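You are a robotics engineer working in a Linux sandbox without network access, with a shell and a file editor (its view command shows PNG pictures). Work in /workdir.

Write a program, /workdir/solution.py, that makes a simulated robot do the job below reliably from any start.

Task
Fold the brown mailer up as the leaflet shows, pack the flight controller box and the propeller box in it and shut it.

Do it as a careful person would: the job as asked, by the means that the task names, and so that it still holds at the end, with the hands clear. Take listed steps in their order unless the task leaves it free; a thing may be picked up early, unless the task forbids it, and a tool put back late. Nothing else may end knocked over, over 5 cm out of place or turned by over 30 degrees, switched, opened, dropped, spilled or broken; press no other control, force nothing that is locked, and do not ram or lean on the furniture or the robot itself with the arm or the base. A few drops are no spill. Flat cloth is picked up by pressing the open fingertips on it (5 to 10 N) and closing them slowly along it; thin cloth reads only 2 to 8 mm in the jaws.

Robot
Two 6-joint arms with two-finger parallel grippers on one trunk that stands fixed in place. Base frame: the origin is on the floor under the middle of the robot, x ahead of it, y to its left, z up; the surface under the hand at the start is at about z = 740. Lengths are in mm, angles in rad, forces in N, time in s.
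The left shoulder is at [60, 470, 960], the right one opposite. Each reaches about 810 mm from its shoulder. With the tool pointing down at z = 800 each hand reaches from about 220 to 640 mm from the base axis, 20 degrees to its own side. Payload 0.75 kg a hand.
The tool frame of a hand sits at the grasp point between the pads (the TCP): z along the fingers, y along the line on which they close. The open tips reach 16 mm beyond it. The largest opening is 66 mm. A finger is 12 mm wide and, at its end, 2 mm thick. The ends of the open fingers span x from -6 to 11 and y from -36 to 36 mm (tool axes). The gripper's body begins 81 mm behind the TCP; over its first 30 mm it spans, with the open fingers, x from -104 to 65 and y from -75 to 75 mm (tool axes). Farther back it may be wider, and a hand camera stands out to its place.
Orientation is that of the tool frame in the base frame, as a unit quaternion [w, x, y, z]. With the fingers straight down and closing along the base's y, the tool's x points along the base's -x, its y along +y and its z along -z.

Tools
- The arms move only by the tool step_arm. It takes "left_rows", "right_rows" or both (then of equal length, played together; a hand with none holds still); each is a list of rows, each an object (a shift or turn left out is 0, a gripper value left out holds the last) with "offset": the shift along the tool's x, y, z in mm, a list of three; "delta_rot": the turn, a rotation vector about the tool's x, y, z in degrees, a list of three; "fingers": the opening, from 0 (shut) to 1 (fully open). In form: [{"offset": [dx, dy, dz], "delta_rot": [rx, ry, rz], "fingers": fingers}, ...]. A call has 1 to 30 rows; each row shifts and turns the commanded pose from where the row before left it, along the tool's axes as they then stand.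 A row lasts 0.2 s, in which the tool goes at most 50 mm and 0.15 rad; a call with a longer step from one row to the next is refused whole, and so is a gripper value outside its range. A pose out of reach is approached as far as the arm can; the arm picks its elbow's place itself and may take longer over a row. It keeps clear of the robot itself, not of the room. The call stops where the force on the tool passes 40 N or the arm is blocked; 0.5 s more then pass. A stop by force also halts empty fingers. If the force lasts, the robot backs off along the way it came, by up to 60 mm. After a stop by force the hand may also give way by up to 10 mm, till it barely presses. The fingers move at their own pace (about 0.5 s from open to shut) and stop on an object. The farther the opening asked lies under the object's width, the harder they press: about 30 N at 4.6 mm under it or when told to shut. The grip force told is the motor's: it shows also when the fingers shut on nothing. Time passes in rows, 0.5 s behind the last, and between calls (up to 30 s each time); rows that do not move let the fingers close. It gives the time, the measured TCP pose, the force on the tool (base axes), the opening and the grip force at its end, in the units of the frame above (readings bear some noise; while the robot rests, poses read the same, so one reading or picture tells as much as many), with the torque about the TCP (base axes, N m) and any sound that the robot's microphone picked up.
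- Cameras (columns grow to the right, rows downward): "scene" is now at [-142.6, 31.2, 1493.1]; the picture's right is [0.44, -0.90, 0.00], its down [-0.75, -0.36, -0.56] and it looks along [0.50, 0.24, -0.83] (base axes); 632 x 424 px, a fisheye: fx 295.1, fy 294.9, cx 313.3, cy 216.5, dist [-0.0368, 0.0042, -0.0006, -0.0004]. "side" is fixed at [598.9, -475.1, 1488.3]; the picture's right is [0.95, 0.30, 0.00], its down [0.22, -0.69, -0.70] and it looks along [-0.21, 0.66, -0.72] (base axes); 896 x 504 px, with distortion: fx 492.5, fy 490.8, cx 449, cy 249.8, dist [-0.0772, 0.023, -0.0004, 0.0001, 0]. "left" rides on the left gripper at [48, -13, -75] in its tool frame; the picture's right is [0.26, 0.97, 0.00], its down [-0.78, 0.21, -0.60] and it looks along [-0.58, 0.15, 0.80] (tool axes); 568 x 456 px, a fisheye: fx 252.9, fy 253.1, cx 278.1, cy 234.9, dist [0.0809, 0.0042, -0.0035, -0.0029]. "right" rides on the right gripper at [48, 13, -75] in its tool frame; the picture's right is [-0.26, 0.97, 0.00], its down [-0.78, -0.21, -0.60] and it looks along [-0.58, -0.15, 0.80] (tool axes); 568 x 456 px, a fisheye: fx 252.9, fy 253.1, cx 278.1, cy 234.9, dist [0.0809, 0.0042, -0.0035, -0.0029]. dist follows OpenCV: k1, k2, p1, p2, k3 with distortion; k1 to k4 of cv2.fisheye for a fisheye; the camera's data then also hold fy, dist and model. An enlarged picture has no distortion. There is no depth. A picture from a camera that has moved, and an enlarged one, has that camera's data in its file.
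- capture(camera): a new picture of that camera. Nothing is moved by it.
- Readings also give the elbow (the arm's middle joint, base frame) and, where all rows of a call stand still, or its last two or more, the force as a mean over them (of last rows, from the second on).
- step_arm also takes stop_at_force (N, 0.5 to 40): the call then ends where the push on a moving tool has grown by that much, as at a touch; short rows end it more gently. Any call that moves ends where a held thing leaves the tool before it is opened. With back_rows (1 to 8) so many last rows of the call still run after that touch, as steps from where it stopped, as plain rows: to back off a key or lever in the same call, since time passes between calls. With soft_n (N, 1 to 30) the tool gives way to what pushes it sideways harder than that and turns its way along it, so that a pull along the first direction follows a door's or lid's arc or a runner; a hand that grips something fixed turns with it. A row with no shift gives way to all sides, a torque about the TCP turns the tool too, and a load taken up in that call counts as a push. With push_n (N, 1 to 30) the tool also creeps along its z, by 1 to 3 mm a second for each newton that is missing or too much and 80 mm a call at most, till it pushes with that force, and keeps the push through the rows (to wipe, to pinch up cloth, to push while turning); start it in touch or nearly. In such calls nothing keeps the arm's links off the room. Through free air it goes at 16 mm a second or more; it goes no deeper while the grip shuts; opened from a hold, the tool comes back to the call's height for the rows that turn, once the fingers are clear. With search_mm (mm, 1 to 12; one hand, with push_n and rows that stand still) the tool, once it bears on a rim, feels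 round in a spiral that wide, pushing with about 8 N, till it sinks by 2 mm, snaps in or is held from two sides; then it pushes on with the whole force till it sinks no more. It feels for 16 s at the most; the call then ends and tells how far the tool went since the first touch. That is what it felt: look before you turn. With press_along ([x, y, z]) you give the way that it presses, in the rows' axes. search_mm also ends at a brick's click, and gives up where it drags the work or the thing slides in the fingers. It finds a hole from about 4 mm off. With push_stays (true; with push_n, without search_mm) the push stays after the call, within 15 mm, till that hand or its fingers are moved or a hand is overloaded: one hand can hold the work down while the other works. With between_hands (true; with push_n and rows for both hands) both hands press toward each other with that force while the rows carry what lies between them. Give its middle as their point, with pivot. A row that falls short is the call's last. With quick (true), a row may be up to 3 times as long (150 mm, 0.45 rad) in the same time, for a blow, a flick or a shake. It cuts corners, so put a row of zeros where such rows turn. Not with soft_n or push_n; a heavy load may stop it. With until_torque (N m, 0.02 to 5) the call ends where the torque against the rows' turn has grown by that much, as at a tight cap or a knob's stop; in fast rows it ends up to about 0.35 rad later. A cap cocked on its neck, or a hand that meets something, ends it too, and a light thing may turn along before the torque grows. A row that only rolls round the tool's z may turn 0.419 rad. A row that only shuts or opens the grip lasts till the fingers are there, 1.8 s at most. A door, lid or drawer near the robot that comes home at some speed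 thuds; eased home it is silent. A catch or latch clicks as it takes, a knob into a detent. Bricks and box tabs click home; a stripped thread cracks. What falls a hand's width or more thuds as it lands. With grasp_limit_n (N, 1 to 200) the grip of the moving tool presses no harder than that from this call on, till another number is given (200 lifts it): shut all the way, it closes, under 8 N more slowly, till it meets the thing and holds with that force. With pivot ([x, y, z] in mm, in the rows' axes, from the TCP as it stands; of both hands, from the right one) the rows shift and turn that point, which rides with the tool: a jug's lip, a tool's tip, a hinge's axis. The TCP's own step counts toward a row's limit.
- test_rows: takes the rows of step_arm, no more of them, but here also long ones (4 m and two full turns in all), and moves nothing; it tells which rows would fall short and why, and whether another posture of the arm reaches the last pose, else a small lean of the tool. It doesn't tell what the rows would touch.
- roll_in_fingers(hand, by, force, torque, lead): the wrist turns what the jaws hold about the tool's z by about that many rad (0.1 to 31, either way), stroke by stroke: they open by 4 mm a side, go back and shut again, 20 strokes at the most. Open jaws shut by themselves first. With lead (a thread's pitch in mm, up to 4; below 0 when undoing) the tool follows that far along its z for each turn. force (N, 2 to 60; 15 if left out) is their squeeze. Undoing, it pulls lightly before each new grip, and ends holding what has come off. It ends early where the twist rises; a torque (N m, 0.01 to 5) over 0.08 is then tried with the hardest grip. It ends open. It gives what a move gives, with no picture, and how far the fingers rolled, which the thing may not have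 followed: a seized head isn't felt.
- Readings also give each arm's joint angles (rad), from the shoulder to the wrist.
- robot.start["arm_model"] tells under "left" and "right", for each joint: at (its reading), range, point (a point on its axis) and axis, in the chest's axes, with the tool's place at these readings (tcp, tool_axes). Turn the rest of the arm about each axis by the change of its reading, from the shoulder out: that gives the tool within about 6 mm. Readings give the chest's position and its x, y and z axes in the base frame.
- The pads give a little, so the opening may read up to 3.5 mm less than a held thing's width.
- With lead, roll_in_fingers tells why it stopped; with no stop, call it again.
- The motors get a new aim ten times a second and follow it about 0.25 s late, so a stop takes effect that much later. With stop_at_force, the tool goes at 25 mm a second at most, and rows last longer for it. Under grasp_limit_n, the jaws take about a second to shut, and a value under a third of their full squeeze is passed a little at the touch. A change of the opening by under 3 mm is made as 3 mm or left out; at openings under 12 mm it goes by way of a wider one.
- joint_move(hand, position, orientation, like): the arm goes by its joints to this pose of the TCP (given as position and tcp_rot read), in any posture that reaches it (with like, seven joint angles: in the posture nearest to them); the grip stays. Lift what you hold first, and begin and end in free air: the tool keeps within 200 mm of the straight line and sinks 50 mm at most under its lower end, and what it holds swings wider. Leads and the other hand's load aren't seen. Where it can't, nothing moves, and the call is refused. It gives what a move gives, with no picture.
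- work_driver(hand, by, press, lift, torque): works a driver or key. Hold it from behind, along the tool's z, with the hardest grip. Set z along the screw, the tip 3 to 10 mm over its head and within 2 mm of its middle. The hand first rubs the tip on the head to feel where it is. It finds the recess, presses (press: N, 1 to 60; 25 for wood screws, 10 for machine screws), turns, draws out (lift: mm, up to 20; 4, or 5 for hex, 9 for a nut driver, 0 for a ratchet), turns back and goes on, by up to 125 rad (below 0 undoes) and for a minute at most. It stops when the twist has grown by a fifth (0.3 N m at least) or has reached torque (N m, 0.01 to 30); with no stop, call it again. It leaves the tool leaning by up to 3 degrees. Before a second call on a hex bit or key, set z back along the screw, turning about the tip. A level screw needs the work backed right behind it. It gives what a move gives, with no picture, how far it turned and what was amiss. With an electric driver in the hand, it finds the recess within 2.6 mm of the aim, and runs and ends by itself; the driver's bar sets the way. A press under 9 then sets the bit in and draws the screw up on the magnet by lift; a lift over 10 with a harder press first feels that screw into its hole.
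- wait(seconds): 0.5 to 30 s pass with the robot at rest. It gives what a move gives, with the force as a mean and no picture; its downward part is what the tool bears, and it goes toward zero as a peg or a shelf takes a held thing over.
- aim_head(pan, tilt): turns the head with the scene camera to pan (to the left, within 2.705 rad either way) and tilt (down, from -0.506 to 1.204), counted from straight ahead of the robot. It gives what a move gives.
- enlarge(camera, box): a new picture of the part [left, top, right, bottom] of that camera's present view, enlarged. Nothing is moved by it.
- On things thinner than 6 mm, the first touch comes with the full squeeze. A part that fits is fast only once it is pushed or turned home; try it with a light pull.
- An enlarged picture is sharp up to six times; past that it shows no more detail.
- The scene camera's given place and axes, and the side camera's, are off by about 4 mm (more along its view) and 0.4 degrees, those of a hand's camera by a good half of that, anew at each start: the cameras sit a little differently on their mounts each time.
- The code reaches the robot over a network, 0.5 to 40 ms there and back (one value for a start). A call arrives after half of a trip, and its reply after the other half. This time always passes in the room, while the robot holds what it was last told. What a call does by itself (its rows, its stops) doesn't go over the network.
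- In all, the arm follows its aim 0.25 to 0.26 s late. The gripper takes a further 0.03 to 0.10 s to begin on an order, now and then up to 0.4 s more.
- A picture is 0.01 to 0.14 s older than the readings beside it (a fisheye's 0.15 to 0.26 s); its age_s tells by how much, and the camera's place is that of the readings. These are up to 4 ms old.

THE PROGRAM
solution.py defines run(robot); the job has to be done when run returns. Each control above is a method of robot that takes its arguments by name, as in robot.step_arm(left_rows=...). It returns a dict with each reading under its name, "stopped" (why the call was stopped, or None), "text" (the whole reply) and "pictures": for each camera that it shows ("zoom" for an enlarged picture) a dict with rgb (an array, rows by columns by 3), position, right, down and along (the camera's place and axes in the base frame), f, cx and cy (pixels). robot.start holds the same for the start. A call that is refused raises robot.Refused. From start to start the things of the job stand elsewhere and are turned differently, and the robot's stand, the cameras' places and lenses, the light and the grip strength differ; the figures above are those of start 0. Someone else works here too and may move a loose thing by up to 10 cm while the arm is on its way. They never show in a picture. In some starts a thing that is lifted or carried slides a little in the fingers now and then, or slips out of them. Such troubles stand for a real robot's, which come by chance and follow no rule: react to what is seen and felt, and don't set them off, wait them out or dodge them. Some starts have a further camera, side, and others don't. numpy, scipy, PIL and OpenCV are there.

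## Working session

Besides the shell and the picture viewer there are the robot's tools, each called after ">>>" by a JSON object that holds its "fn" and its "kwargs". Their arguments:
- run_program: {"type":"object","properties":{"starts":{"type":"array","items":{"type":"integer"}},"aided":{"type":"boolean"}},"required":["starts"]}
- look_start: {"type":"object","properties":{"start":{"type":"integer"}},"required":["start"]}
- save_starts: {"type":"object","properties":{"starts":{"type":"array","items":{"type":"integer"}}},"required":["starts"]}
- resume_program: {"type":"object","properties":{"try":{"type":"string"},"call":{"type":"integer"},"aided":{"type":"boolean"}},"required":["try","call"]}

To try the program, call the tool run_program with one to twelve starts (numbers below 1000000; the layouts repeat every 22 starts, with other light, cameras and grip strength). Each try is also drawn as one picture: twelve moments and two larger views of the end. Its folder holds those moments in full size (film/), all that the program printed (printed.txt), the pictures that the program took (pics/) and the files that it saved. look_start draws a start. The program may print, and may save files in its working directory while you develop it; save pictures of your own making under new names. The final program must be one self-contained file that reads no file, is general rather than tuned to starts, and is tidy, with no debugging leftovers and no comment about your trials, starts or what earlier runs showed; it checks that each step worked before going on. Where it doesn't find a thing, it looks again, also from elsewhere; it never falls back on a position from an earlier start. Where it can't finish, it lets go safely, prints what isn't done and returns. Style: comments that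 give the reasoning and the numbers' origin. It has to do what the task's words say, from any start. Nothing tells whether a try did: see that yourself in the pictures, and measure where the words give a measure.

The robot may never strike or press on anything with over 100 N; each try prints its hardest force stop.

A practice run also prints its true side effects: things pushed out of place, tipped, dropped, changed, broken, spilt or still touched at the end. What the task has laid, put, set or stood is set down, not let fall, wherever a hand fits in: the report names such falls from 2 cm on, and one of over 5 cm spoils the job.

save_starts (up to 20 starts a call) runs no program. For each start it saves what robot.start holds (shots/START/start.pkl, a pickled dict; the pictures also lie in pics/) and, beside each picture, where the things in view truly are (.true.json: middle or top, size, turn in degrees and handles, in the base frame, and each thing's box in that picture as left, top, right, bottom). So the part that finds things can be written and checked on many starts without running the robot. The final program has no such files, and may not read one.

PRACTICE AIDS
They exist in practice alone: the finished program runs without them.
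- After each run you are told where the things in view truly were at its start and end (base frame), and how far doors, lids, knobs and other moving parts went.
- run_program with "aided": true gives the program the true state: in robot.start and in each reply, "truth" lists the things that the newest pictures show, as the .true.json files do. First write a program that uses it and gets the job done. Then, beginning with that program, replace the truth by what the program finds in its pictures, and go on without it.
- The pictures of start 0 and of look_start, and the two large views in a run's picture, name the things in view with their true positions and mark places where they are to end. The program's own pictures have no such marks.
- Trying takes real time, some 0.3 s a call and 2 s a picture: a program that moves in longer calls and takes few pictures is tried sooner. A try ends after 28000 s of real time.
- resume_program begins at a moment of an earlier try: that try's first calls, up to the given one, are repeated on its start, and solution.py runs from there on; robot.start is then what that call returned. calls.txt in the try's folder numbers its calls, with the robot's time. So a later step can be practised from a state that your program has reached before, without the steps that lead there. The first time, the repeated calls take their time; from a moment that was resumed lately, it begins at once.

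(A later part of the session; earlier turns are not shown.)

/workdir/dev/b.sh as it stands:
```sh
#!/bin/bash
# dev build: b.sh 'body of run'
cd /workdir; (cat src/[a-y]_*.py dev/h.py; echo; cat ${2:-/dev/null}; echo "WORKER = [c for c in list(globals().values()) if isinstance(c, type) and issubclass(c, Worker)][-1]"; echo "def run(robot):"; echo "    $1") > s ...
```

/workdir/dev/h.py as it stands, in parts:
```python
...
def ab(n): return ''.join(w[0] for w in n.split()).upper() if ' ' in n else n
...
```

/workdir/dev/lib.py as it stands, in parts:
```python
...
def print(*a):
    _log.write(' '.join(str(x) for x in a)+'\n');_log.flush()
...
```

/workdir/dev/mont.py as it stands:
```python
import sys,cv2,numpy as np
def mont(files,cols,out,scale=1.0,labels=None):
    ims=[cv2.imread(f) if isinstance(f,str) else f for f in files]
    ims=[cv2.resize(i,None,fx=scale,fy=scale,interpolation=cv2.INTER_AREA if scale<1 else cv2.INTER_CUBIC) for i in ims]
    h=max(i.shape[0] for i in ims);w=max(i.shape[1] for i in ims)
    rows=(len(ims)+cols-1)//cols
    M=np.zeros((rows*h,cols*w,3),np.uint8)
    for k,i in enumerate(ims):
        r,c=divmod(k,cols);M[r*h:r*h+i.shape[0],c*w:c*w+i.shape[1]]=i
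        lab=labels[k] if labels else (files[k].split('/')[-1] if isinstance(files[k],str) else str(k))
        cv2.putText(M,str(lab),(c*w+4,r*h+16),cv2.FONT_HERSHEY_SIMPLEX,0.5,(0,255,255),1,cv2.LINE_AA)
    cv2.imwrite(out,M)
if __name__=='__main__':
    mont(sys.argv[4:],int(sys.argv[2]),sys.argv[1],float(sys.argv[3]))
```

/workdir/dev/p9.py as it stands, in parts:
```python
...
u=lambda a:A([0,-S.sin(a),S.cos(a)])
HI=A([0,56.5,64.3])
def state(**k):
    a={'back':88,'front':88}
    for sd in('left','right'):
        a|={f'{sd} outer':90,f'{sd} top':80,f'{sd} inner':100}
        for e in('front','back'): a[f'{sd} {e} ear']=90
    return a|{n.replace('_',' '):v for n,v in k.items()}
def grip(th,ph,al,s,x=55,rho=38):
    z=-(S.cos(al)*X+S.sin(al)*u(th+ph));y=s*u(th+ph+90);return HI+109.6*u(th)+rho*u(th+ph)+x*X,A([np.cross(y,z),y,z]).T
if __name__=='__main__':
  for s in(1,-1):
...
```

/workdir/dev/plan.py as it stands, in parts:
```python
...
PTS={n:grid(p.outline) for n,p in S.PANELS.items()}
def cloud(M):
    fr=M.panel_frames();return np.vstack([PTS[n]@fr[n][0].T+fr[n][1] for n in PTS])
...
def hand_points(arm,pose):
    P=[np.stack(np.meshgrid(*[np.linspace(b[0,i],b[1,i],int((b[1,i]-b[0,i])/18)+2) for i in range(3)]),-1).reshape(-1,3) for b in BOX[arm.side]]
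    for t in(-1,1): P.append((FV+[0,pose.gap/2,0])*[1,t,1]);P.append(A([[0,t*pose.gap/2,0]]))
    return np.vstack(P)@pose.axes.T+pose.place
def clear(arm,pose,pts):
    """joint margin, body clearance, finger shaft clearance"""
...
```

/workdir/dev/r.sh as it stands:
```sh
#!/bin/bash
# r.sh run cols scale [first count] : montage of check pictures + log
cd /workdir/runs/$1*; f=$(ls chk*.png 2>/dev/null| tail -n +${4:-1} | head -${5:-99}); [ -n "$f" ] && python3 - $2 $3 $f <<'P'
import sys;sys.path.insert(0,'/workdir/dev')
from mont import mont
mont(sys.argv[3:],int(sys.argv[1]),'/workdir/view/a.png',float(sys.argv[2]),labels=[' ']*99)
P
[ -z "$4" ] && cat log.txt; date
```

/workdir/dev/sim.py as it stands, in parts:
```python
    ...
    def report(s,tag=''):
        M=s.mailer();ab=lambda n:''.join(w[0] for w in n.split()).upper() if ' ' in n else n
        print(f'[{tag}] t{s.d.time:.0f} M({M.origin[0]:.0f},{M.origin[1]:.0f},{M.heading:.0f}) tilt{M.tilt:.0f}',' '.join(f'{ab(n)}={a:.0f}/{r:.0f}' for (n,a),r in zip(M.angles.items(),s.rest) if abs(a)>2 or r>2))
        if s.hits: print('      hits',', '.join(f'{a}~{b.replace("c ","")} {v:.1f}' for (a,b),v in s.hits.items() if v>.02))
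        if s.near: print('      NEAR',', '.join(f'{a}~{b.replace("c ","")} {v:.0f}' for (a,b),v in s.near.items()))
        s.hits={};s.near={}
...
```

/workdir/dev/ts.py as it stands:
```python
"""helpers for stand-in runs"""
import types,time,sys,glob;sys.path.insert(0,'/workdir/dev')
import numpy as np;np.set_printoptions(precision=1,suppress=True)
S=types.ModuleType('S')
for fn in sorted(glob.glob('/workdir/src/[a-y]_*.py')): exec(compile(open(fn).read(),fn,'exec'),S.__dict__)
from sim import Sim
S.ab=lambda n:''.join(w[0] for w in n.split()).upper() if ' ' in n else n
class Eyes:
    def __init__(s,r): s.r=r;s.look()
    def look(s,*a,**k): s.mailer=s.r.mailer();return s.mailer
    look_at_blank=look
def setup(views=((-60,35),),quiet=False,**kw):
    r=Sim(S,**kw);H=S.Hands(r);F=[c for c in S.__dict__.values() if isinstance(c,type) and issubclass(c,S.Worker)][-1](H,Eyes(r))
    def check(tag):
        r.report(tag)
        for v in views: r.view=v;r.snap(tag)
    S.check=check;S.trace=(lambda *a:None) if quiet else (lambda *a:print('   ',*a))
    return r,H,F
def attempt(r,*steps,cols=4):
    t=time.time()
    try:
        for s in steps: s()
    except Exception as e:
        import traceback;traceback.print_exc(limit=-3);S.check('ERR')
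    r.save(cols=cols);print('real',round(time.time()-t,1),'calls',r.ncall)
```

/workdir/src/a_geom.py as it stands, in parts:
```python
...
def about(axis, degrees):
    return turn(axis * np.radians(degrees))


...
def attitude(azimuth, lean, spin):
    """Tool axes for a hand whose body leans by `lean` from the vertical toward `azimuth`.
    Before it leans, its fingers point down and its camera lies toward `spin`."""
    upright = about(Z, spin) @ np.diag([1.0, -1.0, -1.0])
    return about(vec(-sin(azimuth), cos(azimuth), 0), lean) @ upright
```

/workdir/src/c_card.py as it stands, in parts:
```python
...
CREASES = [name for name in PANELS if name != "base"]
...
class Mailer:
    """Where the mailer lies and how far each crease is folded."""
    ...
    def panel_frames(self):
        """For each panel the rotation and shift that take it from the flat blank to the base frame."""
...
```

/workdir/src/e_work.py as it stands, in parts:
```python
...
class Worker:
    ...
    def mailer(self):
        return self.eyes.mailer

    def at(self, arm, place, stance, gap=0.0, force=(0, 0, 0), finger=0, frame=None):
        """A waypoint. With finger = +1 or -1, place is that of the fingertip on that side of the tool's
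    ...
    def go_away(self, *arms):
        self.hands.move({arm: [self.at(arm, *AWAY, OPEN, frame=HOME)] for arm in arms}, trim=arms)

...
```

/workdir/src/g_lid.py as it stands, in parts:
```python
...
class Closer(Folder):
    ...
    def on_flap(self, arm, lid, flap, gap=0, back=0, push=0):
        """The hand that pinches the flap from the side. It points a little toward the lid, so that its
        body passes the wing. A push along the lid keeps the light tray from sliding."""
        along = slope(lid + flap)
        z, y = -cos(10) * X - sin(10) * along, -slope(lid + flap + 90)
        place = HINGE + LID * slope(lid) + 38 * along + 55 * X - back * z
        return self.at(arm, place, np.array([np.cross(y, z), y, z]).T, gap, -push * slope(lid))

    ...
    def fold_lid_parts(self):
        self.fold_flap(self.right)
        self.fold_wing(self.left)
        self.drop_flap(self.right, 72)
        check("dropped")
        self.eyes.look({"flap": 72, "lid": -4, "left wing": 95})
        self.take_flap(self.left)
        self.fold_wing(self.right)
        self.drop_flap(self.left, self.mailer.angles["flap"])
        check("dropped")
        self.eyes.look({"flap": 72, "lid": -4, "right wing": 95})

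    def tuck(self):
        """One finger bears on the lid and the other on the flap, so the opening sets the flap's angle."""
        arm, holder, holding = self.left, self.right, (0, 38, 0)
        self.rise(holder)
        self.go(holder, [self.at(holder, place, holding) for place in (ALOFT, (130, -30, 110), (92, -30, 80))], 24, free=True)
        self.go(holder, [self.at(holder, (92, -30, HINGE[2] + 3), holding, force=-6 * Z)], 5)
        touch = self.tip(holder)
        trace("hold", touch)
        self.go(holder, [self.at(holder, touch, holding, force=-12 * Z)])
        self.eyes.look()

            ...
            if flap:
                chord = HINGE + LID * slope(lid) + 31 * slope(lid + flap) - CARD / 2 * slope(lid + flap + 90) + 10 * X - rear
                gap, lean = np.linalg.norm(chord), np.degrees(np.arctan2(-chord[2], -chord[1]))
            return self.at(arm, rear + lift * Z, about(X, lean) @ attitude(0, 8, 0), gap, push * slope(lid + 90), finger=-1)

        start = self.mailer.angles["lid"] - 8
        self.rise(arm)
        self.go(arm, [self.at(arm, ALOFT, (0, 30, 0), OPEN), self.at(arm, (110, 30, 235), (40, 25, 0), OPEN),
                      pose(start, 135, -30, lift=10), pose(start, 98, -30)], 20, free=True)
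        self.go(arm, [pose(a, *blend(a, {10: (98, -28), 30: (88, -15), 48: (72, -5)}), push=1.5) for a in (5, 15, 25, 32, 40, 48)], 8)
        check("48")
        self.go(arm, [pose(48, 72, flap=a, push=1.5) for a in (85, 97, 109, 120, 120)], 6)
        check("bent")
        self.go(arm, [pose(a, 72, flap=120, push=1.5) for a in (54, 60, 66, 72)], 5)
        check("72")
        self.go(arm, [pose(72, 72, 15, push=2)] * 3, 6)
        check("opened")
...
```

```bash
cd /workdir/dev; cat > t6.py <<'E'
from ts import *
import mujoco
a={'back':88,'front':88,'lid':-18,'left wing':18}
for sd in('left','right'):
    a|={f'{sd} outer':90,f'{sd} top':90,f'{sd} inner':90}
    for e in('front','back'): a[f'{sd} {e} ear']=90
def tray(pose=(374,80,-92),a=a,**k):
    r,H,F=setup(pose=pose,angles=a,**k)
    for n in a:
        if n in('lid','flap') or 'wing' in n: continue
        j=r.m.joint(n);r.m.jnt_range[j.id]=np.radians([a[n]-.2,a[n]+.2]);r.d.qpos[j.qposadr[0]]=np.radians(a[n]);r.rest[S.CREASES.index(n)]=a[n]
        if 'ear' in n: g=r.m.geom('c '+n).id;r.m.geom_contype[g]=r.m.geom_conaffinity[g]=0
    F.go_away(*F.arms);F.eyes.look()
    rep=r.report
    def report(tag):
        M=r.mailer();print(f'[{tag}] t{r.d.time:.0f} M({M.origin[0]:.0f},{M.origin[1]:.0f},{M.heading:.0f}) tilt{M.tilt:.0f}',' '.join(f'{S.ab(n)}={M.angles[n]:.0f}' for n in('lid','flap','left wing','right wing')),
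          '| hits',', '.join(f'{a}~{b.replace("c ","")} {v:.1f}' for (a,b),v in r.hits.items() if v>.02),'| NEAR',', '.join(f'{a}~{b.replace("c ","")} {v:.0f}' for (a,b),v in r.near.items()));r.hits={};r.near={}
    r.report=report
    return r,H,F
if __name__=='__main__':
    r,H,F=tray()
    attempt(r,F.fold_lid_parts,F.tuck,cols=5)
E
cd ..; sed -i 's/pose(start, 135, -30, lift=10), pose(start, 98, -30)/pose(start, 128, -16), pose(start, 100, -22)/' src/g_lid.py; cd dev; timeout 500 python3 t6.py 2>&1 | cut -c1-330
```

```text
   [click left ]
   [click right ]
[pinched] t13 M(374,80,-92) tilt0 lid=-19 flap=-1 LW=18 RW=-0 | hits right f~flap 33.2 | NEAR 
[upright] t16 M(374,80,-92) tilt0 lid=5 flap=-5 LW=18 RW=-0 | hits right f~flap 32.4 | NEAR 
[128] t22 M(374,80,-92) tilt0 lid=-2 flap=110 LW=18 RW=-19 | hits right f~flap 105.8, right f~lid 136.2, right f~right wing 110.0 | NEAR 
[72] t30 M(374,80,-92) tilt0 lid=10 flap=60 LW=18 RW=-3 | hits right f~lid 87.1, right f~flap 79.3, right f~right wing 74.2 | NEAR 
[wing170] t43 M(374,80,-92) tilt0 lid=3 flap=66 LW=172 RW=-3 | hits right f~flap 73.1, right f~lid 59.6, left f~left wing 30.9, left f~lid 43.8 | NEAR 
[wing] t51 M(374,80,-92) tilt0 lid=7 flap=62 LW=99 RW=-3 | hits left f~lid 22.5, right f~flap 53.8, left f~left wing 21.4, right f~lid 48.1 | NEAR 
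[dropped] t55 M(374,80,-92) tilt0 lid=2 flap=69 LW=99 RW=-3 | hits right f~flap 33.7, right f~lid 3.8 | NEAR 
[pinched] t62 M(374,80,-92) tilt0 lid=1 flap=74 LW=99 RW=-3 | hits left f~flap 33.0 | NEAR 
[wing170] t73 M(374,80,-92) tilt0 lid=-4 flap=74 LW=99 RW=171 | hits left f~flap 33.8, right f~right wing 24.6, right f~lid 7.6 | NEAR 
[wing] t81 M(374,80,-92) tilt0 lid=-3 flap=73 LW=99 RW=97 | hits left f~flap 33.2, right f~right wing 23.8, right f~lid 3.6 | NEAR 
[dropped] t85 M(374,80,-92) tilt0 lid=2 flap=69 LW=99 RW=97 | hits left f~flap 17.6 | NEAR 
    hold [ 94.9 -31.7  65.3]
[48] t106 M(374,80,-92) tilt0 lid=50 flap=69 LW=99 RW=97 | hits right f~right top 11.6, left f~flap 0.4, left f~lid 4.5, left d405~right d405 1.3 | NEAR left d405~right d405 -0, right d405~left d405 -0
[bent] t108 M(374,80,-92) tilt0 lid=46 flap=114 LW=99 RW=97 | hits left f~lid 8.1, right f~right top 4.0, left f~flap 10.3, left d405~right d405 12.2 | NEAR left d405~right d405 -0, right d405~left d405 -0
[72] t110 M(374,80,-92) tilt0 lid=73 flap=117 LW=97 RW=97 | hits left f~flap 10.4, right f~right top 6.0, left d405~right d405 27.9, left f~lid 8.3, right f~right outer 7.4 | NEAR left d405~right d405 -0, right d405~left d405 -0
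[opened] t112 M(374,80,-92) tilt0 lid=75 flap=95 LW=99 RW=97 | hits left f~flap 3.2, left f~front 3.1, left f~lid 3.8, left d405~right d405 1.8 | NEAR left d405~right d405 -0, right d405~left d405 -0
[shut] t114 M(374,80,-92) tilt0 lid=95 flap=84 LW=99 RW=97 | hits left f~lid 11.6, left d405~right d405 3.6 | NEAR left d405~right d405 -0, right d405~left d405 -0
[off] t127 M(374,80,-92) tilt0 lid=58 flap=71 LW=99 RW=97 | hits left f~lid 7.7, left d405~right d405 4.6 | NEAR left d405~right d405 -0, right d405~left d405 -0
[end] t132 M(374,80,-92) tilt0 lid=58 flap=71 LW=99 RW=97 | hits  | NEAR 
real 7.0 calls 44
```

```bash
cd /workdir/dev; cat > p12.py <<'E'
from p9 import *
for al,x,rho in((10,55,38),(18,55,40),(18,58,42),(25,56,42),(25,58,44)):
  print('al',al,x,rho)
  for th,ph,w in((-20,0,0),(-14,110,0),(-14,128,0),(-14,135,0),(-4,72,0),(-4,72,95)):
        p,ax=grip(th,ph,al,-1,x,rho);out=f'  {th} {ph} {np.round(p)}'
        for arm in(L,R):
            M=S.Mailer(374,80,-92,state(lid=th+2,flap=ph,left_wing=w,right_wing=w));fr=M.panel_frames();c=np.vstack([PTS[n]@fr[n][0].T+fr[n][1] for n in PTS if n!='flap'])
            jm,b,f,q=clear(arm,F.at(arm,p,ax,3),c);out+=f' | {arm.name[0]} jm{jm:.2f} b{b:.0f} f{f:.0f}'
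        print(out)
others=[F.at(L,HI+l*u(th)+10*X,S.about(X,ln)@S.attitude(0,8,0),g,finger=-1) for th,l,ln,g in((0,98,-25,66),(30,88,-15,66),(48,72,0,50),(72,72,28,38),(90,80,5,66))]
c=np.vstack([hand_points(L,o) for o in others]+[cloud(S.Mailer(374,80,-92,state(lid=t,flap=72,left_wing=92,right_wing=92))) for t in(0,30,50)])
for st in((0,38,0),(0,55,0),(0,65,0),(0,40,140),(0,40,-150),(0,40,180),(0,45,-140),(0,50,30),(0,50,-30),(0,50,45),(0,50,-45),(-15,55,0),(15,55,0)):
    jm,b,f,q=clear(R,F.at(R,(92,-30,67),st,0),c);print(st,f'jm{jm:.2f} b{b:.0f} f{f:.0f}',np.round(q,1))
E
timeout 300 python3 p12.py
```

```text
al 10 55 38
  -20 0 [ 55. 107. 203.] | l jm0.84 b43 f27 | r jm0.89 b43 f27
  -14 110 [ 55.  45. 167.] | l jm0.79 b16 f9 | r jm0.58 b16 f9
  -14 128 [ 55.  48. 155.] | l jm0.72 b11 f0 | r jm0.58 b11 f0
  -14 135 [ 55.  50. 151.] | l jm0.70 b10 f-3 | r jm0.58 b10 f-3
  -4 72 [ 55.  29. 188.] | l jm0.90 b41 f27 | r jm0.64 b41 f27
  -4 72 [ 55.  29. 188.] | l jm0.90 b67 f10 | r jm0.64 b67 f10
al 18 55 40
  -20 0 [ 55. 108. 205.] | l jm0.87 b55 f33 | r jm0.88 b55 f33
  -14 110 [ 55.  43. 166.] | l jm0.77 b29 f17 | r jm0.34 b29 f17
  -14 128 [ 55.  46. 154.] | l jm0.67 b15 f8 | r jm0.35 b15 f8
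  -14 135 [ 55.  49. 150.] | l jm0.63 b13 f5 | r jm0.37 b13 f5
  -4 72 [ 55.  27. 189.] | l jm0.84 b50 f36 | r jm0.43 b50 f36
  -4 72 [ 55.  27. 189.] | l jm0.84 b68 f14 | r jm0.43 b68 f14
al 18 58 42
  -20 0 [ 58. 108. 207.] | l jm0.87 b58 f35 | r jm0.88 b58 f35
  -14 110 [ 58.  41. 166.] | l jm0.78 b32 f18 | r jm0.34 b32 f18
  -14 128 [ 58.  45. 154.] | l jm0.66 b19 f8 | r jm0.35 b19 f8
  -14 135 [ 58.  47. 149.] | l jm0.62 b16 f5 | r jm0.37 b16 f5
  -4 72 [ 58.  25. 189.] | l jm0.83 b54 f38 | r jm0.43 b54 f38
  -4 72 [ 58.  25. 189.] | l jm0.83 b72 f16 | r jm0.43 b72 f16
al 25 56 42
  -20 0 [ 56. 108. 207.] | l jm0.88 b68 f38 | r jm0.86 b68 f38
  -14 110 [ 56.  41. 166.] | l jm0.58 b41 f26 | r jm0.13 b41 f26
  -14 128 [ 56.  45. 154.] | l jm0.60 b25 f14 | r jm0.16 b25 f14
  -14 135 [ 56.  47. 149.] | l jm0.55 b20 f10 | r jm0.19 b20 f10
  -4 72 [ 56.  25. 189.] | l jm0.71 b61 f41 | r jm0.22 b61 f41
  -4 72 [ 56.  25. 189.] | l jm0.71 b71 f16 | r jm0.22 b71 f16
al 25 58 44
  -20 0 [ 58. 109. 209.] | l jm0.87 b70 f40 | r jm0.86 b70 f40
  -14 110 [ 58.  39. 166.] | l jm0.58 b43 f28 | r jm0.12 b43 f27
  -14 128 [ 58.  43. 153.] | l jm0.60 b28 f15 | r jm0.16 b28 f15
  -14 135 [ 58.  45. 148.] | l jm0.54 b23 f10 | r jm0.18 b23 f10
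  -4 72 [ 58.  23. 190.] | l jm0.71 b64 f43 | r jm0.21 b64 f43
  -4 72 [ 58.  23. 190.] | l jm0.71 b74 f18 | r jm0.21 b74 f18
(0, 38, 0) jm0.35 b-11 f11 [ 0.9  0.6  1.8  1.   0.5 -1.5]
(0, 55, 0) jm0.49 b28 f14 [ 0.8  0.6  1.9  1.8  0.6 -2.4]
(0, 65, 0) jm0.37 b41 f14 [ 0.8  0.7  2.   2.1  0.8 -2.6]
(0, 40, 140) jm0.34 b19 f11 [0.9 0.6 1.8 1.1 0.5 2.2]
(0, 40, -150) jm0.34 b12 f12 [0.9 0.6 1.8 1.1 0.5 1. ]
(0, 40, 180) jm0.34 b21 f12 [0.9 0.6 1.8 1.1 0.5 1.5]
(0, 45, -140) jm0.36 b21 f13 [0.8 0.6 1.8 1.4 0.5 0.5]
(0, 50, 30) jm0.31 b21 f15 [ 0.8  0.6  1.9  1.7  0.5 -2.7]
(0, 50, -30) jm0.41 b23 f12 [ 0.8  0.6  1.9  1.7  0.5 -1.7]
(0, 50, 45) jm0.05 b28 f14 [ 0.8  0.6  1.9  1.7  0.5 -3. ]
(0, 50, -45) jm0.41 b27 f14 [ 0.8  0.6  1.9  1.7  0.5 -1.4]
(-15, 55, 0) jm0.07 b21 f12 [ 0.9  0.6  2.   2.4  0.5 -3. ]
(15, 55, 0) jm0.69 b23 f12 [ 0.7  0.7  1.8  1.5  0.8 -2. ]
```

```bash
cd /workdir; sed -i 's/z, y = -cos(10) \* X - sin(10) \* along/z, y = -cos(20) * X - sin(20) * along/; s/38 \* along + 55 \* X/42 * along + 55 * X/; s/self.left, self.right, (0, 38, 0)/self.left, self.right, (0, 42, 178)/' src/g_lid.py; cd dev; timeout 500 python3 t6.py 2>&1 | cut -c1-330; cd ..; dev/b.sh "Dev(robot,1800,'/workdir/runs/041_start7/st_fold_ears.pkl').do('roll_left','roll_right','fold_lid_parts','tuck')"
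```

```text
   [click left ]
   [click right ]
[pinched] t13 M(374,80,-92) tilt0 lid=-19 flap=-0 LW=18 RW=-0 | hits right f~flap 36.6 | NEAR 
[upright] t16 M(374,80,-92) tilt0 lid=6 flap=-5 LW=18 RW=-0 | hits right f~flap 30.7 | NEAR 
[128] t22 M(374,80,-92) tilt0 lid=6 flap=107 LW=18 RW=-8 | hits right f~flap 497.8, right f~lid 458.2, right f~right wing 74.0 | NEAR 
[72] t30 M(374,80,-92) tilt0 lid=19 flap=52 LW=18 RW=0 | hits right f~lid 112.8, right f~flap 63.8, right f~right wing 49.2 | NEAR right rail~right wing 12
[wing170] t43 M(374,80,-92) tilt0 lid=5 flap=64 LW=170 RW=-0 | hits right f~flap 60.2, right f~lid 65.0, left f~left wing 30.7, left f~lid 28.1 | NEAR 
[wing] t51 M(374,80,-92) tilt0 lid=6 flap=63 LW=98 RW=0 | hits left f~lid 24.2, right f~flap 31.8, left f~left wing 29.9 | NEAR 
[dropped] t55 M(374,80,-92) tilt0 lid=6 flap=67 LW=98 RW=0 | hits right f~flap 33.1 | NEAR 
[pinched] t63 M(374,80,-92) tilt0 lid=5 flap=72 LW=98 RW=0 | hits left f~flap 32.0 | NEAR 
[wing170] t74 M(374,80,-92) tilt0 lid=-4 flap=71 LW=98 RW=171 | hits left f~flap 35.4, right f~right wing 25.3, right f~lid 6.4 | NEAR 
[wing] t82 M(374,80,-92) tilt0 lid=-3 flap=70 LW=98 RW=97 | hits left f~flap 33.1, right f~right wing 5.1, right f~lid 3.4 | NEAR 
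[dropped] t86 M(374,80,-92) tilt0 lid=6 flap=67 LW=98 RW=97 | hits left f~flap 32.6 | NEAR 
    hold [ 95.1 -31.7  65.1]
[48] t109 M(374,80,-92) tilt0 lid=51 flap=67 LW=98 RW=97 | hits right f~right top 7.7, left f~flap 0.5, left f~lid 4.4 | NEAR 
[bent] t110 M(374,80,-92) tilt0 lid=56 flap=105 LW=98 RW=97 | hits left f~lid 9.3, right f~right top 2.7, left f~flap 5.0, right f~right outer 7.7 | NEAR 
[72] t112 M(374,80,-92) tilt0 lid=78 flap=101 LW=98 RW=97 | hits left f~lid 1.0, left f~flap 4.0, right f~right outer 2.9 | NEAR 
[opened] t114 M(374,80,-92) tilt0 lid=74 flap=95 LW=98 RW=97 | hits left f~flap 3.1, right f~right outer 2.7, left f~front 8.4, left f~lid 4.5 | NEAR 
[shut] t116 M(374,80,-92) tilt0 lid=95 flap=84 LW=98 RW=97 | hits left f~lid 8.2, right f~right outer 2.7 | NEAR 
[off] t129 M(374,80,-92) tilt0 lid=58 flap=67 LW=98 RW=97 | hits left f~lid 6.7, right f~right outer 2.8 | NEAR 
[end] t134 M(374,80,-92) tilt0 lid=58 flap=67 LW=98 RW=97 | hits right f~right outer 3.2 | NEAR 
real 7.8 calls 44
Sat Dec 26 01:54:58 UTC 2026
```

View /workdir/view/s.png

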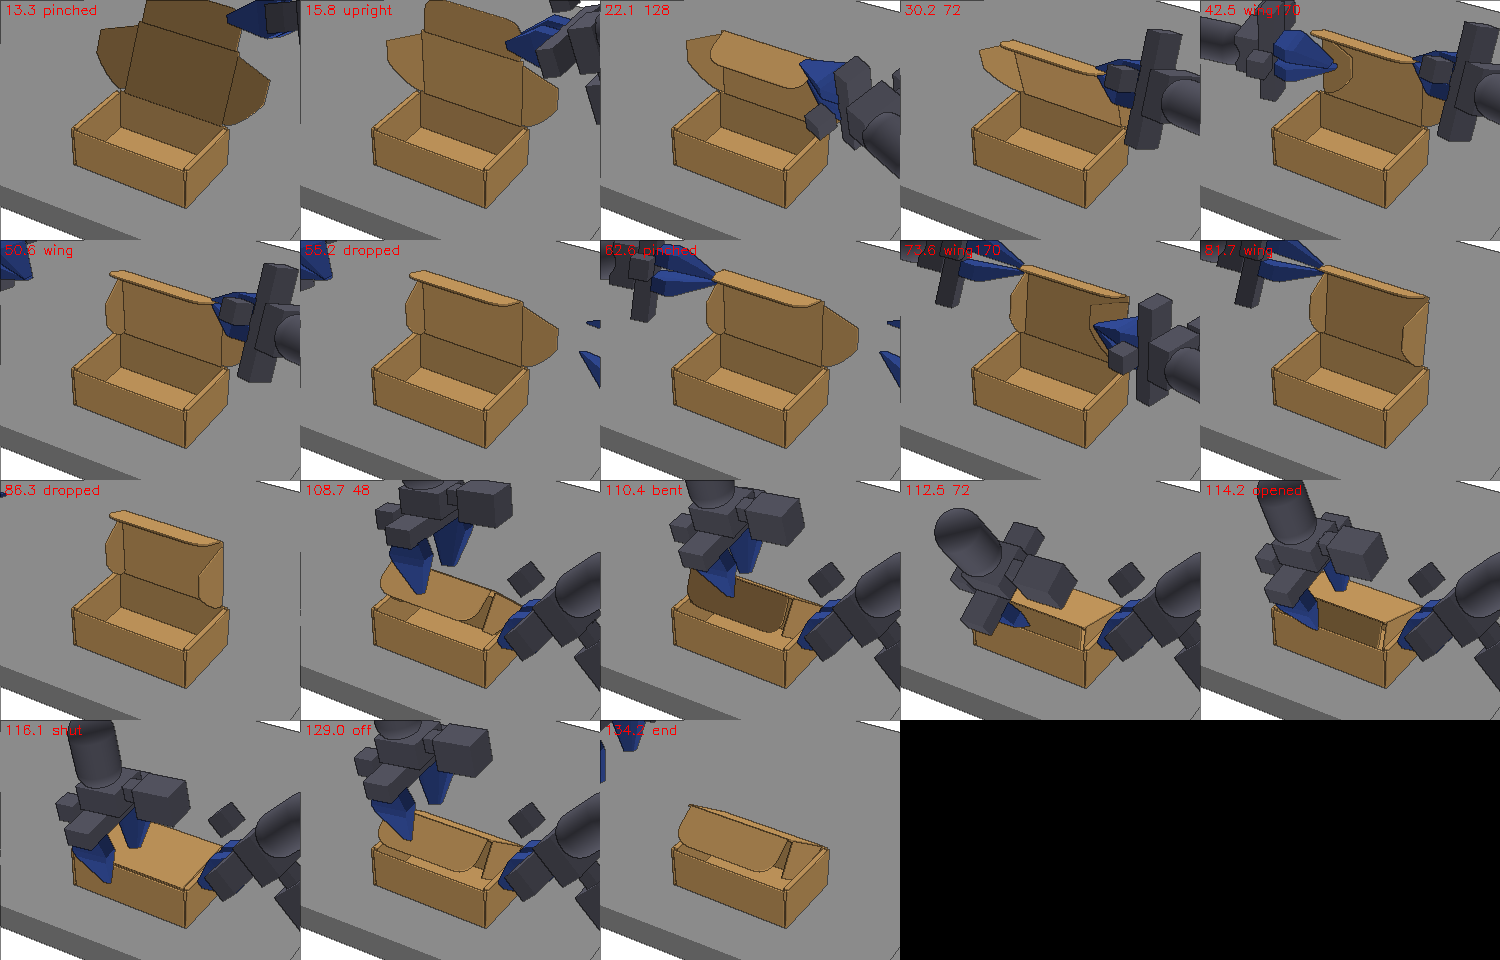

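>>> {"fn": "resume_program", "kwargs": {"try": "041_start7", "call": 160, "aided": true}}

```text
start 7: the program ran to its end; ended at 621 s after 127 calls; force stops 1, the hardest at 40 N; side effects: mailer lid is still touched; mailer flap is still touched; mailer right inner is still touched; picture: runs/044_start7/film.png
truly, at the start (base frame, mm): brown mailer middle [339.0, 153.0, 741.0], turned -92.0 degrees; flight controller box middle [507.0, -133.0, 749.0], turned 0.0 degrees; brown mailer inside top [343.0, 153.0, 743.0], turned -92.0 degrees; propeller box middle [360.0, 479.0, 749.0], turned 1.0 degrees; brown mailer right wall top middle [333.0, -7.0, 741.0], turned to 0.0 degrees (shut 90.0, open 0.0); brown mailer right inner wall middle [331.0, -41.0, 741.0], turned to 0.0 degrees (shut 90.0, open 0.0); brown mailer right outer wall middle [334.0, 28.0, 741.0], turned to -0.0 degrees (shut 90.0, open 0.0); brown mailer left inner wall middle [347.0, 347.0, 741.0], turned to 0.0 degrees (shut 90.0, open 0.0); brown mailer right back ear middle [421.0, 35.0, 741.0], turned to 0.0 degrees (shut 90.0, open 0.0); brown mailer left wall top middle [346.0, 313.0, 741.0], turned to 0.0 degrees (shut 90.0, open 0.0); brown mailer right front ear middle [248.0, 42.0, 741.0], turned to -0.0 degrees (shut 90.0, open 0.0); brown mailer left outer wall middle [344.0, 278.0, 741.0], turned to -0.0 degrees (shut 90.0, open 0.0); brown mailer left back ear middle [431.0, 264.0, 741.0], turned to 0.0 degrees (shut 90.0, open 0.0); brown mailer right lid wing middle [510.0, 41.0, 741.0], turned to 0.0 degrees (shut 90.0, open 0.0); brown mailer left front ear middle [257.0, 272.0, 741.0], turned to -0.0 degrees (shut 90.0, open 0.0); brown mailer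 back wall middle [427.0, 150.0, 741.0], turned to -0.0 degrees (shut 90.0, open 0.0)
truly, at the end (base frame, mm): brown mailer middle [336.0, 73.0, 741.0], turned -100.0 degrees; flight controller box middle [507.0, -133.0, 749.0], turned 0.0 degrees; brown mailer inside top [340.0, 72.0, 743.0], turned -100.0 degrees; propeller box middle [360.0, 479.0, 749.0], turned 1.0 degrees; brown mailer tuck flap middle [314.0, 77.0, 888.0], turned to 87.8 degrees (shut 90.0, open 0.0); brown mailer right inner wall middle [318.0, -32.0, 800.0], turned to 83.3 degrees (shut 90.0, open 0.0); brown mailer lid middle [365.0, 68.0, 853.0], turned to 27.6 degrees (shut 90.0, open 0.0); brown mailer right wall top middle [313.0, -62.0, 791.0], turned to 38.4 degrees (shut 90.0, open 0.0); brown mailer right front ear middle [290.0, -9.0, 772.0], turned to 91.6 degrees (shut 90.0, open 0.0); brown mailer right outer wall middle [317.0, -40.0, 764.0], turned to 46.4 degrees (shut 90.0, open 0.0); brown mailer right lid wing middle [348.0, -36.0, 853.0], turned to -2.5 degrees (shut 90.0, open 0.0); brown mailer left lid wing middle [358.0, 149.0, 842.0], turned to 99.7 degrees (shut 90.0, open 0.0); brown mailer right back ear middle [352.0, -20.0, 771.0], turned to 90.9 degrees (shut 90.0, open 0.0); brown mailer left wall top middle [352.0, 162.0, 805.0], turned to 79.9 degrees (shut 90.0, open 0.0); brown mailer front wall middle [280.0, 83.0, 773.0], turned to 88.9 degrees (shut 90.0, open 0.0); brown mailer back wall middle [392.0, 64.0, 773.0], turned to 91.2 degrees (shut 90.0, open 0.0)
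truly, parts that move: brown mailer right wall top turns from 90 (shut) to 0 (open) degrees: 0 at the start, 0 to 60.9 on the way, 38.4 at the end; brown mailer right inner wall turns from 90 (shut) to 0 (open) degrees: 0 at the start, -0.1 to 126.4 on the way, 83.3 at the end; brown mailer right outer wall turns from 90 (shut) to 0 (open) degrees: -0 at the start, -0 to 90.5 on the way, 46.4 at the end; brown mailer left inner wall turns from 90 (shut) to 0 (open) degrees: 0 at the start, -0.1 to 111 on the way, 99.3 at the end; brown mailer right back ear turns from 90 (shut) to 0 (open) degrees: 0 at the start, 0 to 91.2 on the way, 90.9 at the end; brown mailer left wall top turns from 90 (shut) to 0 (open) degrees: 0 at the start, 0 to 91.6 on the way, 79.9 at the end; brown mailer right front ear turns from 90 (shut) to 0 (open) degrees: -0 at the start, -0 to 94.8 on the way, 91.6 at the end; brown mailer left outer wall turns from 90 (shut) to 0 (open) degrees: -0 at the start, -0 to 90.5 on the way, 89.6 at the end
```

```bash
cd /workdir; dev/r.sh 044 5 0.7 | cut -c1-300
```

```text
hold [ 41.2 -12.9   2.3]
edge 0.41 [-1.8 -1.4  0.3]
  STOP call 178 stopped in row 7 (left hand): the held thing left the tool; the commanded pose is now the measured one
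[265] M[375.0, 75.0, 741.0] y-94.0 t0 LI=105 LO=90 LT=70 LFE=90 LBE=90 RFE=95 front=88 RBE=73 back=84 LW=18  | l [91 2 29] e[ 2 1 -1] F[-5 2 -3] g15 | r [ 41 -14  2] e[ 0 -1 -0] F[-3 1 11] g0
  SOUND call 183 ['heard: click, click']
[down] M[375.0, 75.0, 741.0] y-94.0 t0 LO=90 LI=99 LFE=90 LT=81 LBE=90 RFE=95 front=88 RBE=73 back=87 LW=18  | l [91 0 18] e[1 0 2] F[-1 2 11] g10 | r [ 41 -15  2] e[-0 -2 -0] F[-1 -0 14] g0
look 0.72 [372.   80.5] -94.02 front=86 back=89 lid=-19 LFE=90 LBE=90 LO=90 LT=80 LI=100 LW=18 RFE=95 RBE=73
== stage roll_left call 188 t413 real 87
hold [ 42.1 -12.1   3.6]
edge -0.69 [-3.6 -6.3  0.1]
  STOP call 206 stopped in row 7 (right hand): the held thing left the tool; the commanded pose is now the measured one
[265] M[372.0, 77.0, 742.0] y-95.0 t0 RI=125 RO=90 RT=48 RFE=90 RBE=90 LI=99 LFE=90 LO=90 front=88 LT=80 LBE=90 back=86  | l [ 42 -13  4] e[-0 -1 0] F[-3 0 11] g0 | r [87 -0 31] e[-2 -1 1] F[-10  1 -7] g16
[down] M[371.0, 75.0, 741.0] y-95.0 t0 RI=119 RO=90 RT=60 RFE=90 RBE=90 LI=99 LFE=90 LO=90 front=88 LT=80 LBE=90 back=87  | l [ 40 -15  4] e[-2 -3 0] F[-4 0 12] g0 | r [89 -1 22] e[-1 -1 6] F[-1 2 13] g10
[down] M[371.0, 77.0, 741.0] y-94.0 t0 RI=119 RO=90 RT=60 RFE=90 RBE=90 LI=99 LFE=90 LO=90 front=88 LT=80 LBE=90 back=87  | l [ 42 -15  4] e[-0 -3 0] F[-2 0 12] g0 | r [87 1 25] e[-3 1 9] F[-4 3 17] g10
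[down] M[372.0, 77.0, 741.0] y-94.0 t0 RI=119 RO=90 RFE=90 RT=61 RBE=90 LI=99 LFE=90 LO=90 front=88 LT=80 LBE=90 back=88  | l [ 42 -15  4] e[ 0 -3 0] F[-1 -1 14] g0 | r [87 -0 22] e[-3 -0 6] F[-3 4 19] g9
look 0.66 [368.8  83.7] -93.91 front=87 back=90 lid=-19 LFE=91 LBE=90 LO=89 LT=78 LI=100 LW=18 RFE=93 RBE=90 RO=92 RT=80 RI=100
== stage roll_right call 227 t495 real 223
[pinched] M[371.0, 78.0, 742.0] y-94.0 t0 lid=-17 LW=18 LT=80 LO=90 LI=99 LBE=90 LFE=90 RI=71 RBE=89 back=88  | l [231  4 124] e[ 1 -0 0] F[-1 2 -2] g0 | r [ 55 110 209] e[-0 3 1] F[ 3 -2 1] g2
[upright] M[370.0, 78.0, 742.0] y-94.0 t0 flap=2 lid=-6 LW=18 LT=80 RI=71 LO=90 LI=99 LBE=90 LFE=90 RT=34 RBE=89  | l [231  4 125] e[ 1 -0 1] F[-1 2 -1] g0 | r [ 56 68 216] e[1 1 0] F[-3 5 3] g2
[128] M[370.0, 81.0, 742.0] y-93.0 t0 flap=124 lid=-11 RI=71 RT=34 RBE=89 RO=51 RFE=89 LW=18 back=91 LT=80 front=88  | l [232  4 125] e[ 1 -0 1] F[ 1 2 -1] g0 | r [ 52 37 154] e[-3 -8 -0] F[ 3 -1 8] g2
[72] M[370.0, 79.0, 742.0] y-93.0 t0 flap=72 lid=-4 RI=71 LW=18 RT=34 RBE=89 LT=80 RFE=89 RO=51 LO=90 back=91  | l [232  4 125] e[ 1 -0 1] F[-0 1 -1] g0 | r [ 54 22 188] e[-1 -4 -2] F[-0 0 2] g2
[wing170] M[369.0, 75.0, 742.0] y-94.0 t0 LW=172 lid=-9 flap=76 LT=80 LBE=90 LI=99 LO=90 back=91 RI=71 LFE=90 RT=34  | l [ 41 56 128] e[1 2 1] F[ 3 -6 4] g0 | r [ 59 30 188] e[ 4 4 -2] F[-1 2 1] g2
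[wing] M[369.0, 75.0, 742.0] y-94.0 t0 flap=76 lid=-9 RI=71 RT=34 RBE=89 LW=100 RFE=89 RO=51 LT=80 back=91 LO=90  | l [227 27 129] e[0 0 0] F[-1 -4 2] g0 | r [ 59 30 188] e[ 4 4 -2] F[-1 1 1] g2
[dropped] M[372.0, 76.0, 741.0] y-94.0 t0 LW=100 LT=80 LO=90 LBE=90 LI=99 RT=34 LFE=90 RI=71 RO=51 RFE=89  | l [228 27 129] e[1 0 0] F[-1 -3 2] g0 | r [214 -28 215] e[0 0 0] F[-3 1 -4] g36
look 0.61 [369.8  82.2] -94.45 front=87 back=93 lid=-15 flap=55 LFE=91 LBE=90 LO=89 LT=75 LI=100 LW=101 RFE=95 RBE=90 RO=97 RT=81 RI=100
[pinched] M[368.0, 76.0, 742.0] y-95.0 t0 flap=56 LW=100 lid=-17 LT=80 LBE=90 LI=99 LO=90 back=91 RT=34 RI=71 LFE=90  | l [ 55 57 201] e[-0 -0 -2] F[-1 5 -0] g2 | r [214 -28 215] e[ 1 -1 -0] F[-2 1 -1] g36
[wing170] M[328.0, 89.0, 745.0] y-95.0 t2 RW=37 LW=100 flap=73 lid=-18 RBE=89 RI=68 back=86 RT=33 LT=80 RO=54 LBE=90 LI=99  | l [ 59 29 194] e[ 4 -2 -6] F[2 1 0] g2 | r [ 54 76 126] e[13 23 -1] F[ 5 -2 1] g0
[wing] M[315.0, 74.0, 748.0] y-103.0 t4 LW=100 flap=71 lid=-17 RW=18 LT=80 RT=33 LBE=90 LI=99 RI=68  | l [ 51 21 194] e[ -4 -10 -6] F[-1 0 -0] g2 | r [228 27 127] e[0 0 0] F[-1 3 -2] g0
[dropped] M[340.0, 68.0, 741.0] y-102.0 t0 RW=18 RT=33 RI=68 RBE=89 RO=50 RFE=89 LW=100  | l [213 -14 236] e[0 0 0] F[-1 4 -2] g36 | r [228 26 128] e[ 0 -1 1] F[-2 4 -3] g0
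look 0.46 [338.1  73.6] -101.85 front=87 back=88 lid=-15 flap=18 LFE=91 LBE=90 LO=89 LT=74 LI=100 LW=100 RFE=95 RBE=90 RO=98 RT=83 RI=101 RW=22
== stage fold_lid_parts call 268 t586 real 372
hold [ 93.2 -28.2  64.4]
look 0.49 [337.9  74.5] -102.38 front=87 back=86 lid=-13 flap=18 LFE=92 LBE=90 LO=89 LT=73 LI=100 LW=100 RFE=93 RBE=91 RO=100 RT=85 RI=102 RW=21
[48] M[337.0, 73.0, 741.0] y-100.0 t0 flap=68 RI=84 RFE=85 RT=38 RO=46 RW=18 lid=32 RBE=90 LW=100 front=89 LT=80 back=87  | l [ 14 -17 147] e[ 4 12 30] F[ 8 -5 26] g66 | r [ 94 -26 63] e[ 0 1 -1] F[ 2 -1 13] g0
[bent] M[337.0, 73.0, 741.0] y-100.0 t0 flap=110 RI=83 RFE=86 RT=38 lid=13 RO=46 RW=18 RBE=91 LW=100 LT=80 front=89 back=91  | l [ 16  8 138] e[ 6 22 28] F[ 4 6 15] g54 | r [ 94 -27 64] e[ 0 0 -1] F[ 4 -1 14] g0
[72] M[337.0, 73.0, 741.0] y-100.0 t0 flap=115 RI=83 lid=45 RFE=87 RT=38 RW=3 RO=46 LW=100 RBE=91 front=89 LT=80 LI=99  | l [ 15 -12 103] e[ 5 15 26] F[10 -5 25] g53 | r [ 95 -26 63] e[ 0 1 -1] F[ 3 0 14] g0
[opened] M[337.0, 73.0, 741.0] y-100.0 t0 flap=85 RI=83 lid=35 RFE=87 RT=38 RO=46 RW=-2 LW=100 RBE=91 front=89 LT=80 LI=99  | l [ 12 -15 107] e[ 2 28 28] F[ 3 8 11] g66 | r [ 95 -27 64] e[ 0 0 -1] F[ 3 -1 14] g0
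  STOP call 286 stopped in row 7 (left hand): the force on the tool passed its limit at 40 N (the readings are from after the stop); the commanded pose is now the measured one
Traceback (most recent call last):
  File "solution.py", line 1232, in do
    (getattr(s.F,f) if isinstance(f,str) else f)();s.stage(f if isinstance(f,str) else f.__name__)
    ~~~~~~~~~~~~~~~~~~~~~~~~~~~~~~~~~~~~~~~~~~~~^^
  File "solution.py", line 1149, in tuck
    self.go(arm, [pose(80, 76, 10, push=4), pose(91, 80, 5, push=8)], 4)
    ~~~~~~~^^^^^^^^^^^^^^^^^^^^^^^^^^^^^^^^^^^^^^^^^^^^^^^^^^^^^^^^^^^^^
  File "solution.py", line 741, in go
    return self.hands.move({arm: path}, step, trim=[arm] if free else [])
           ~~~~~~~~~~~~~~~^^^^^^^^^^^^^^^^^^^^^^^^^^^^^^^^^^^^^^^^^^^^^^^
  File "solution.py", line 261, in move
    raise Snag(why)
<run_path>.Snag: stopped in row 7 (left hand): the force on the tool passed its limit at 40 N (the readings are from after the stop); the commanded pose is now the measured one

[ERR] M[336.0, 73.0, 741.0] y-100.0 t0 flap=88 RI=83 lid=28 RT=38 RFE=92 RO=46 RW=-2 LW=100 RBE=91 LT=80 front=89 back=91  | l [ 12 -8 114] e[0 0 0] F[-1 4 3] g66 | r [ 94 -27 64] e[0 0 0] F[ 0 -1 3] g0
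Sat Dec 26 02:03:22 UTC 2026
```

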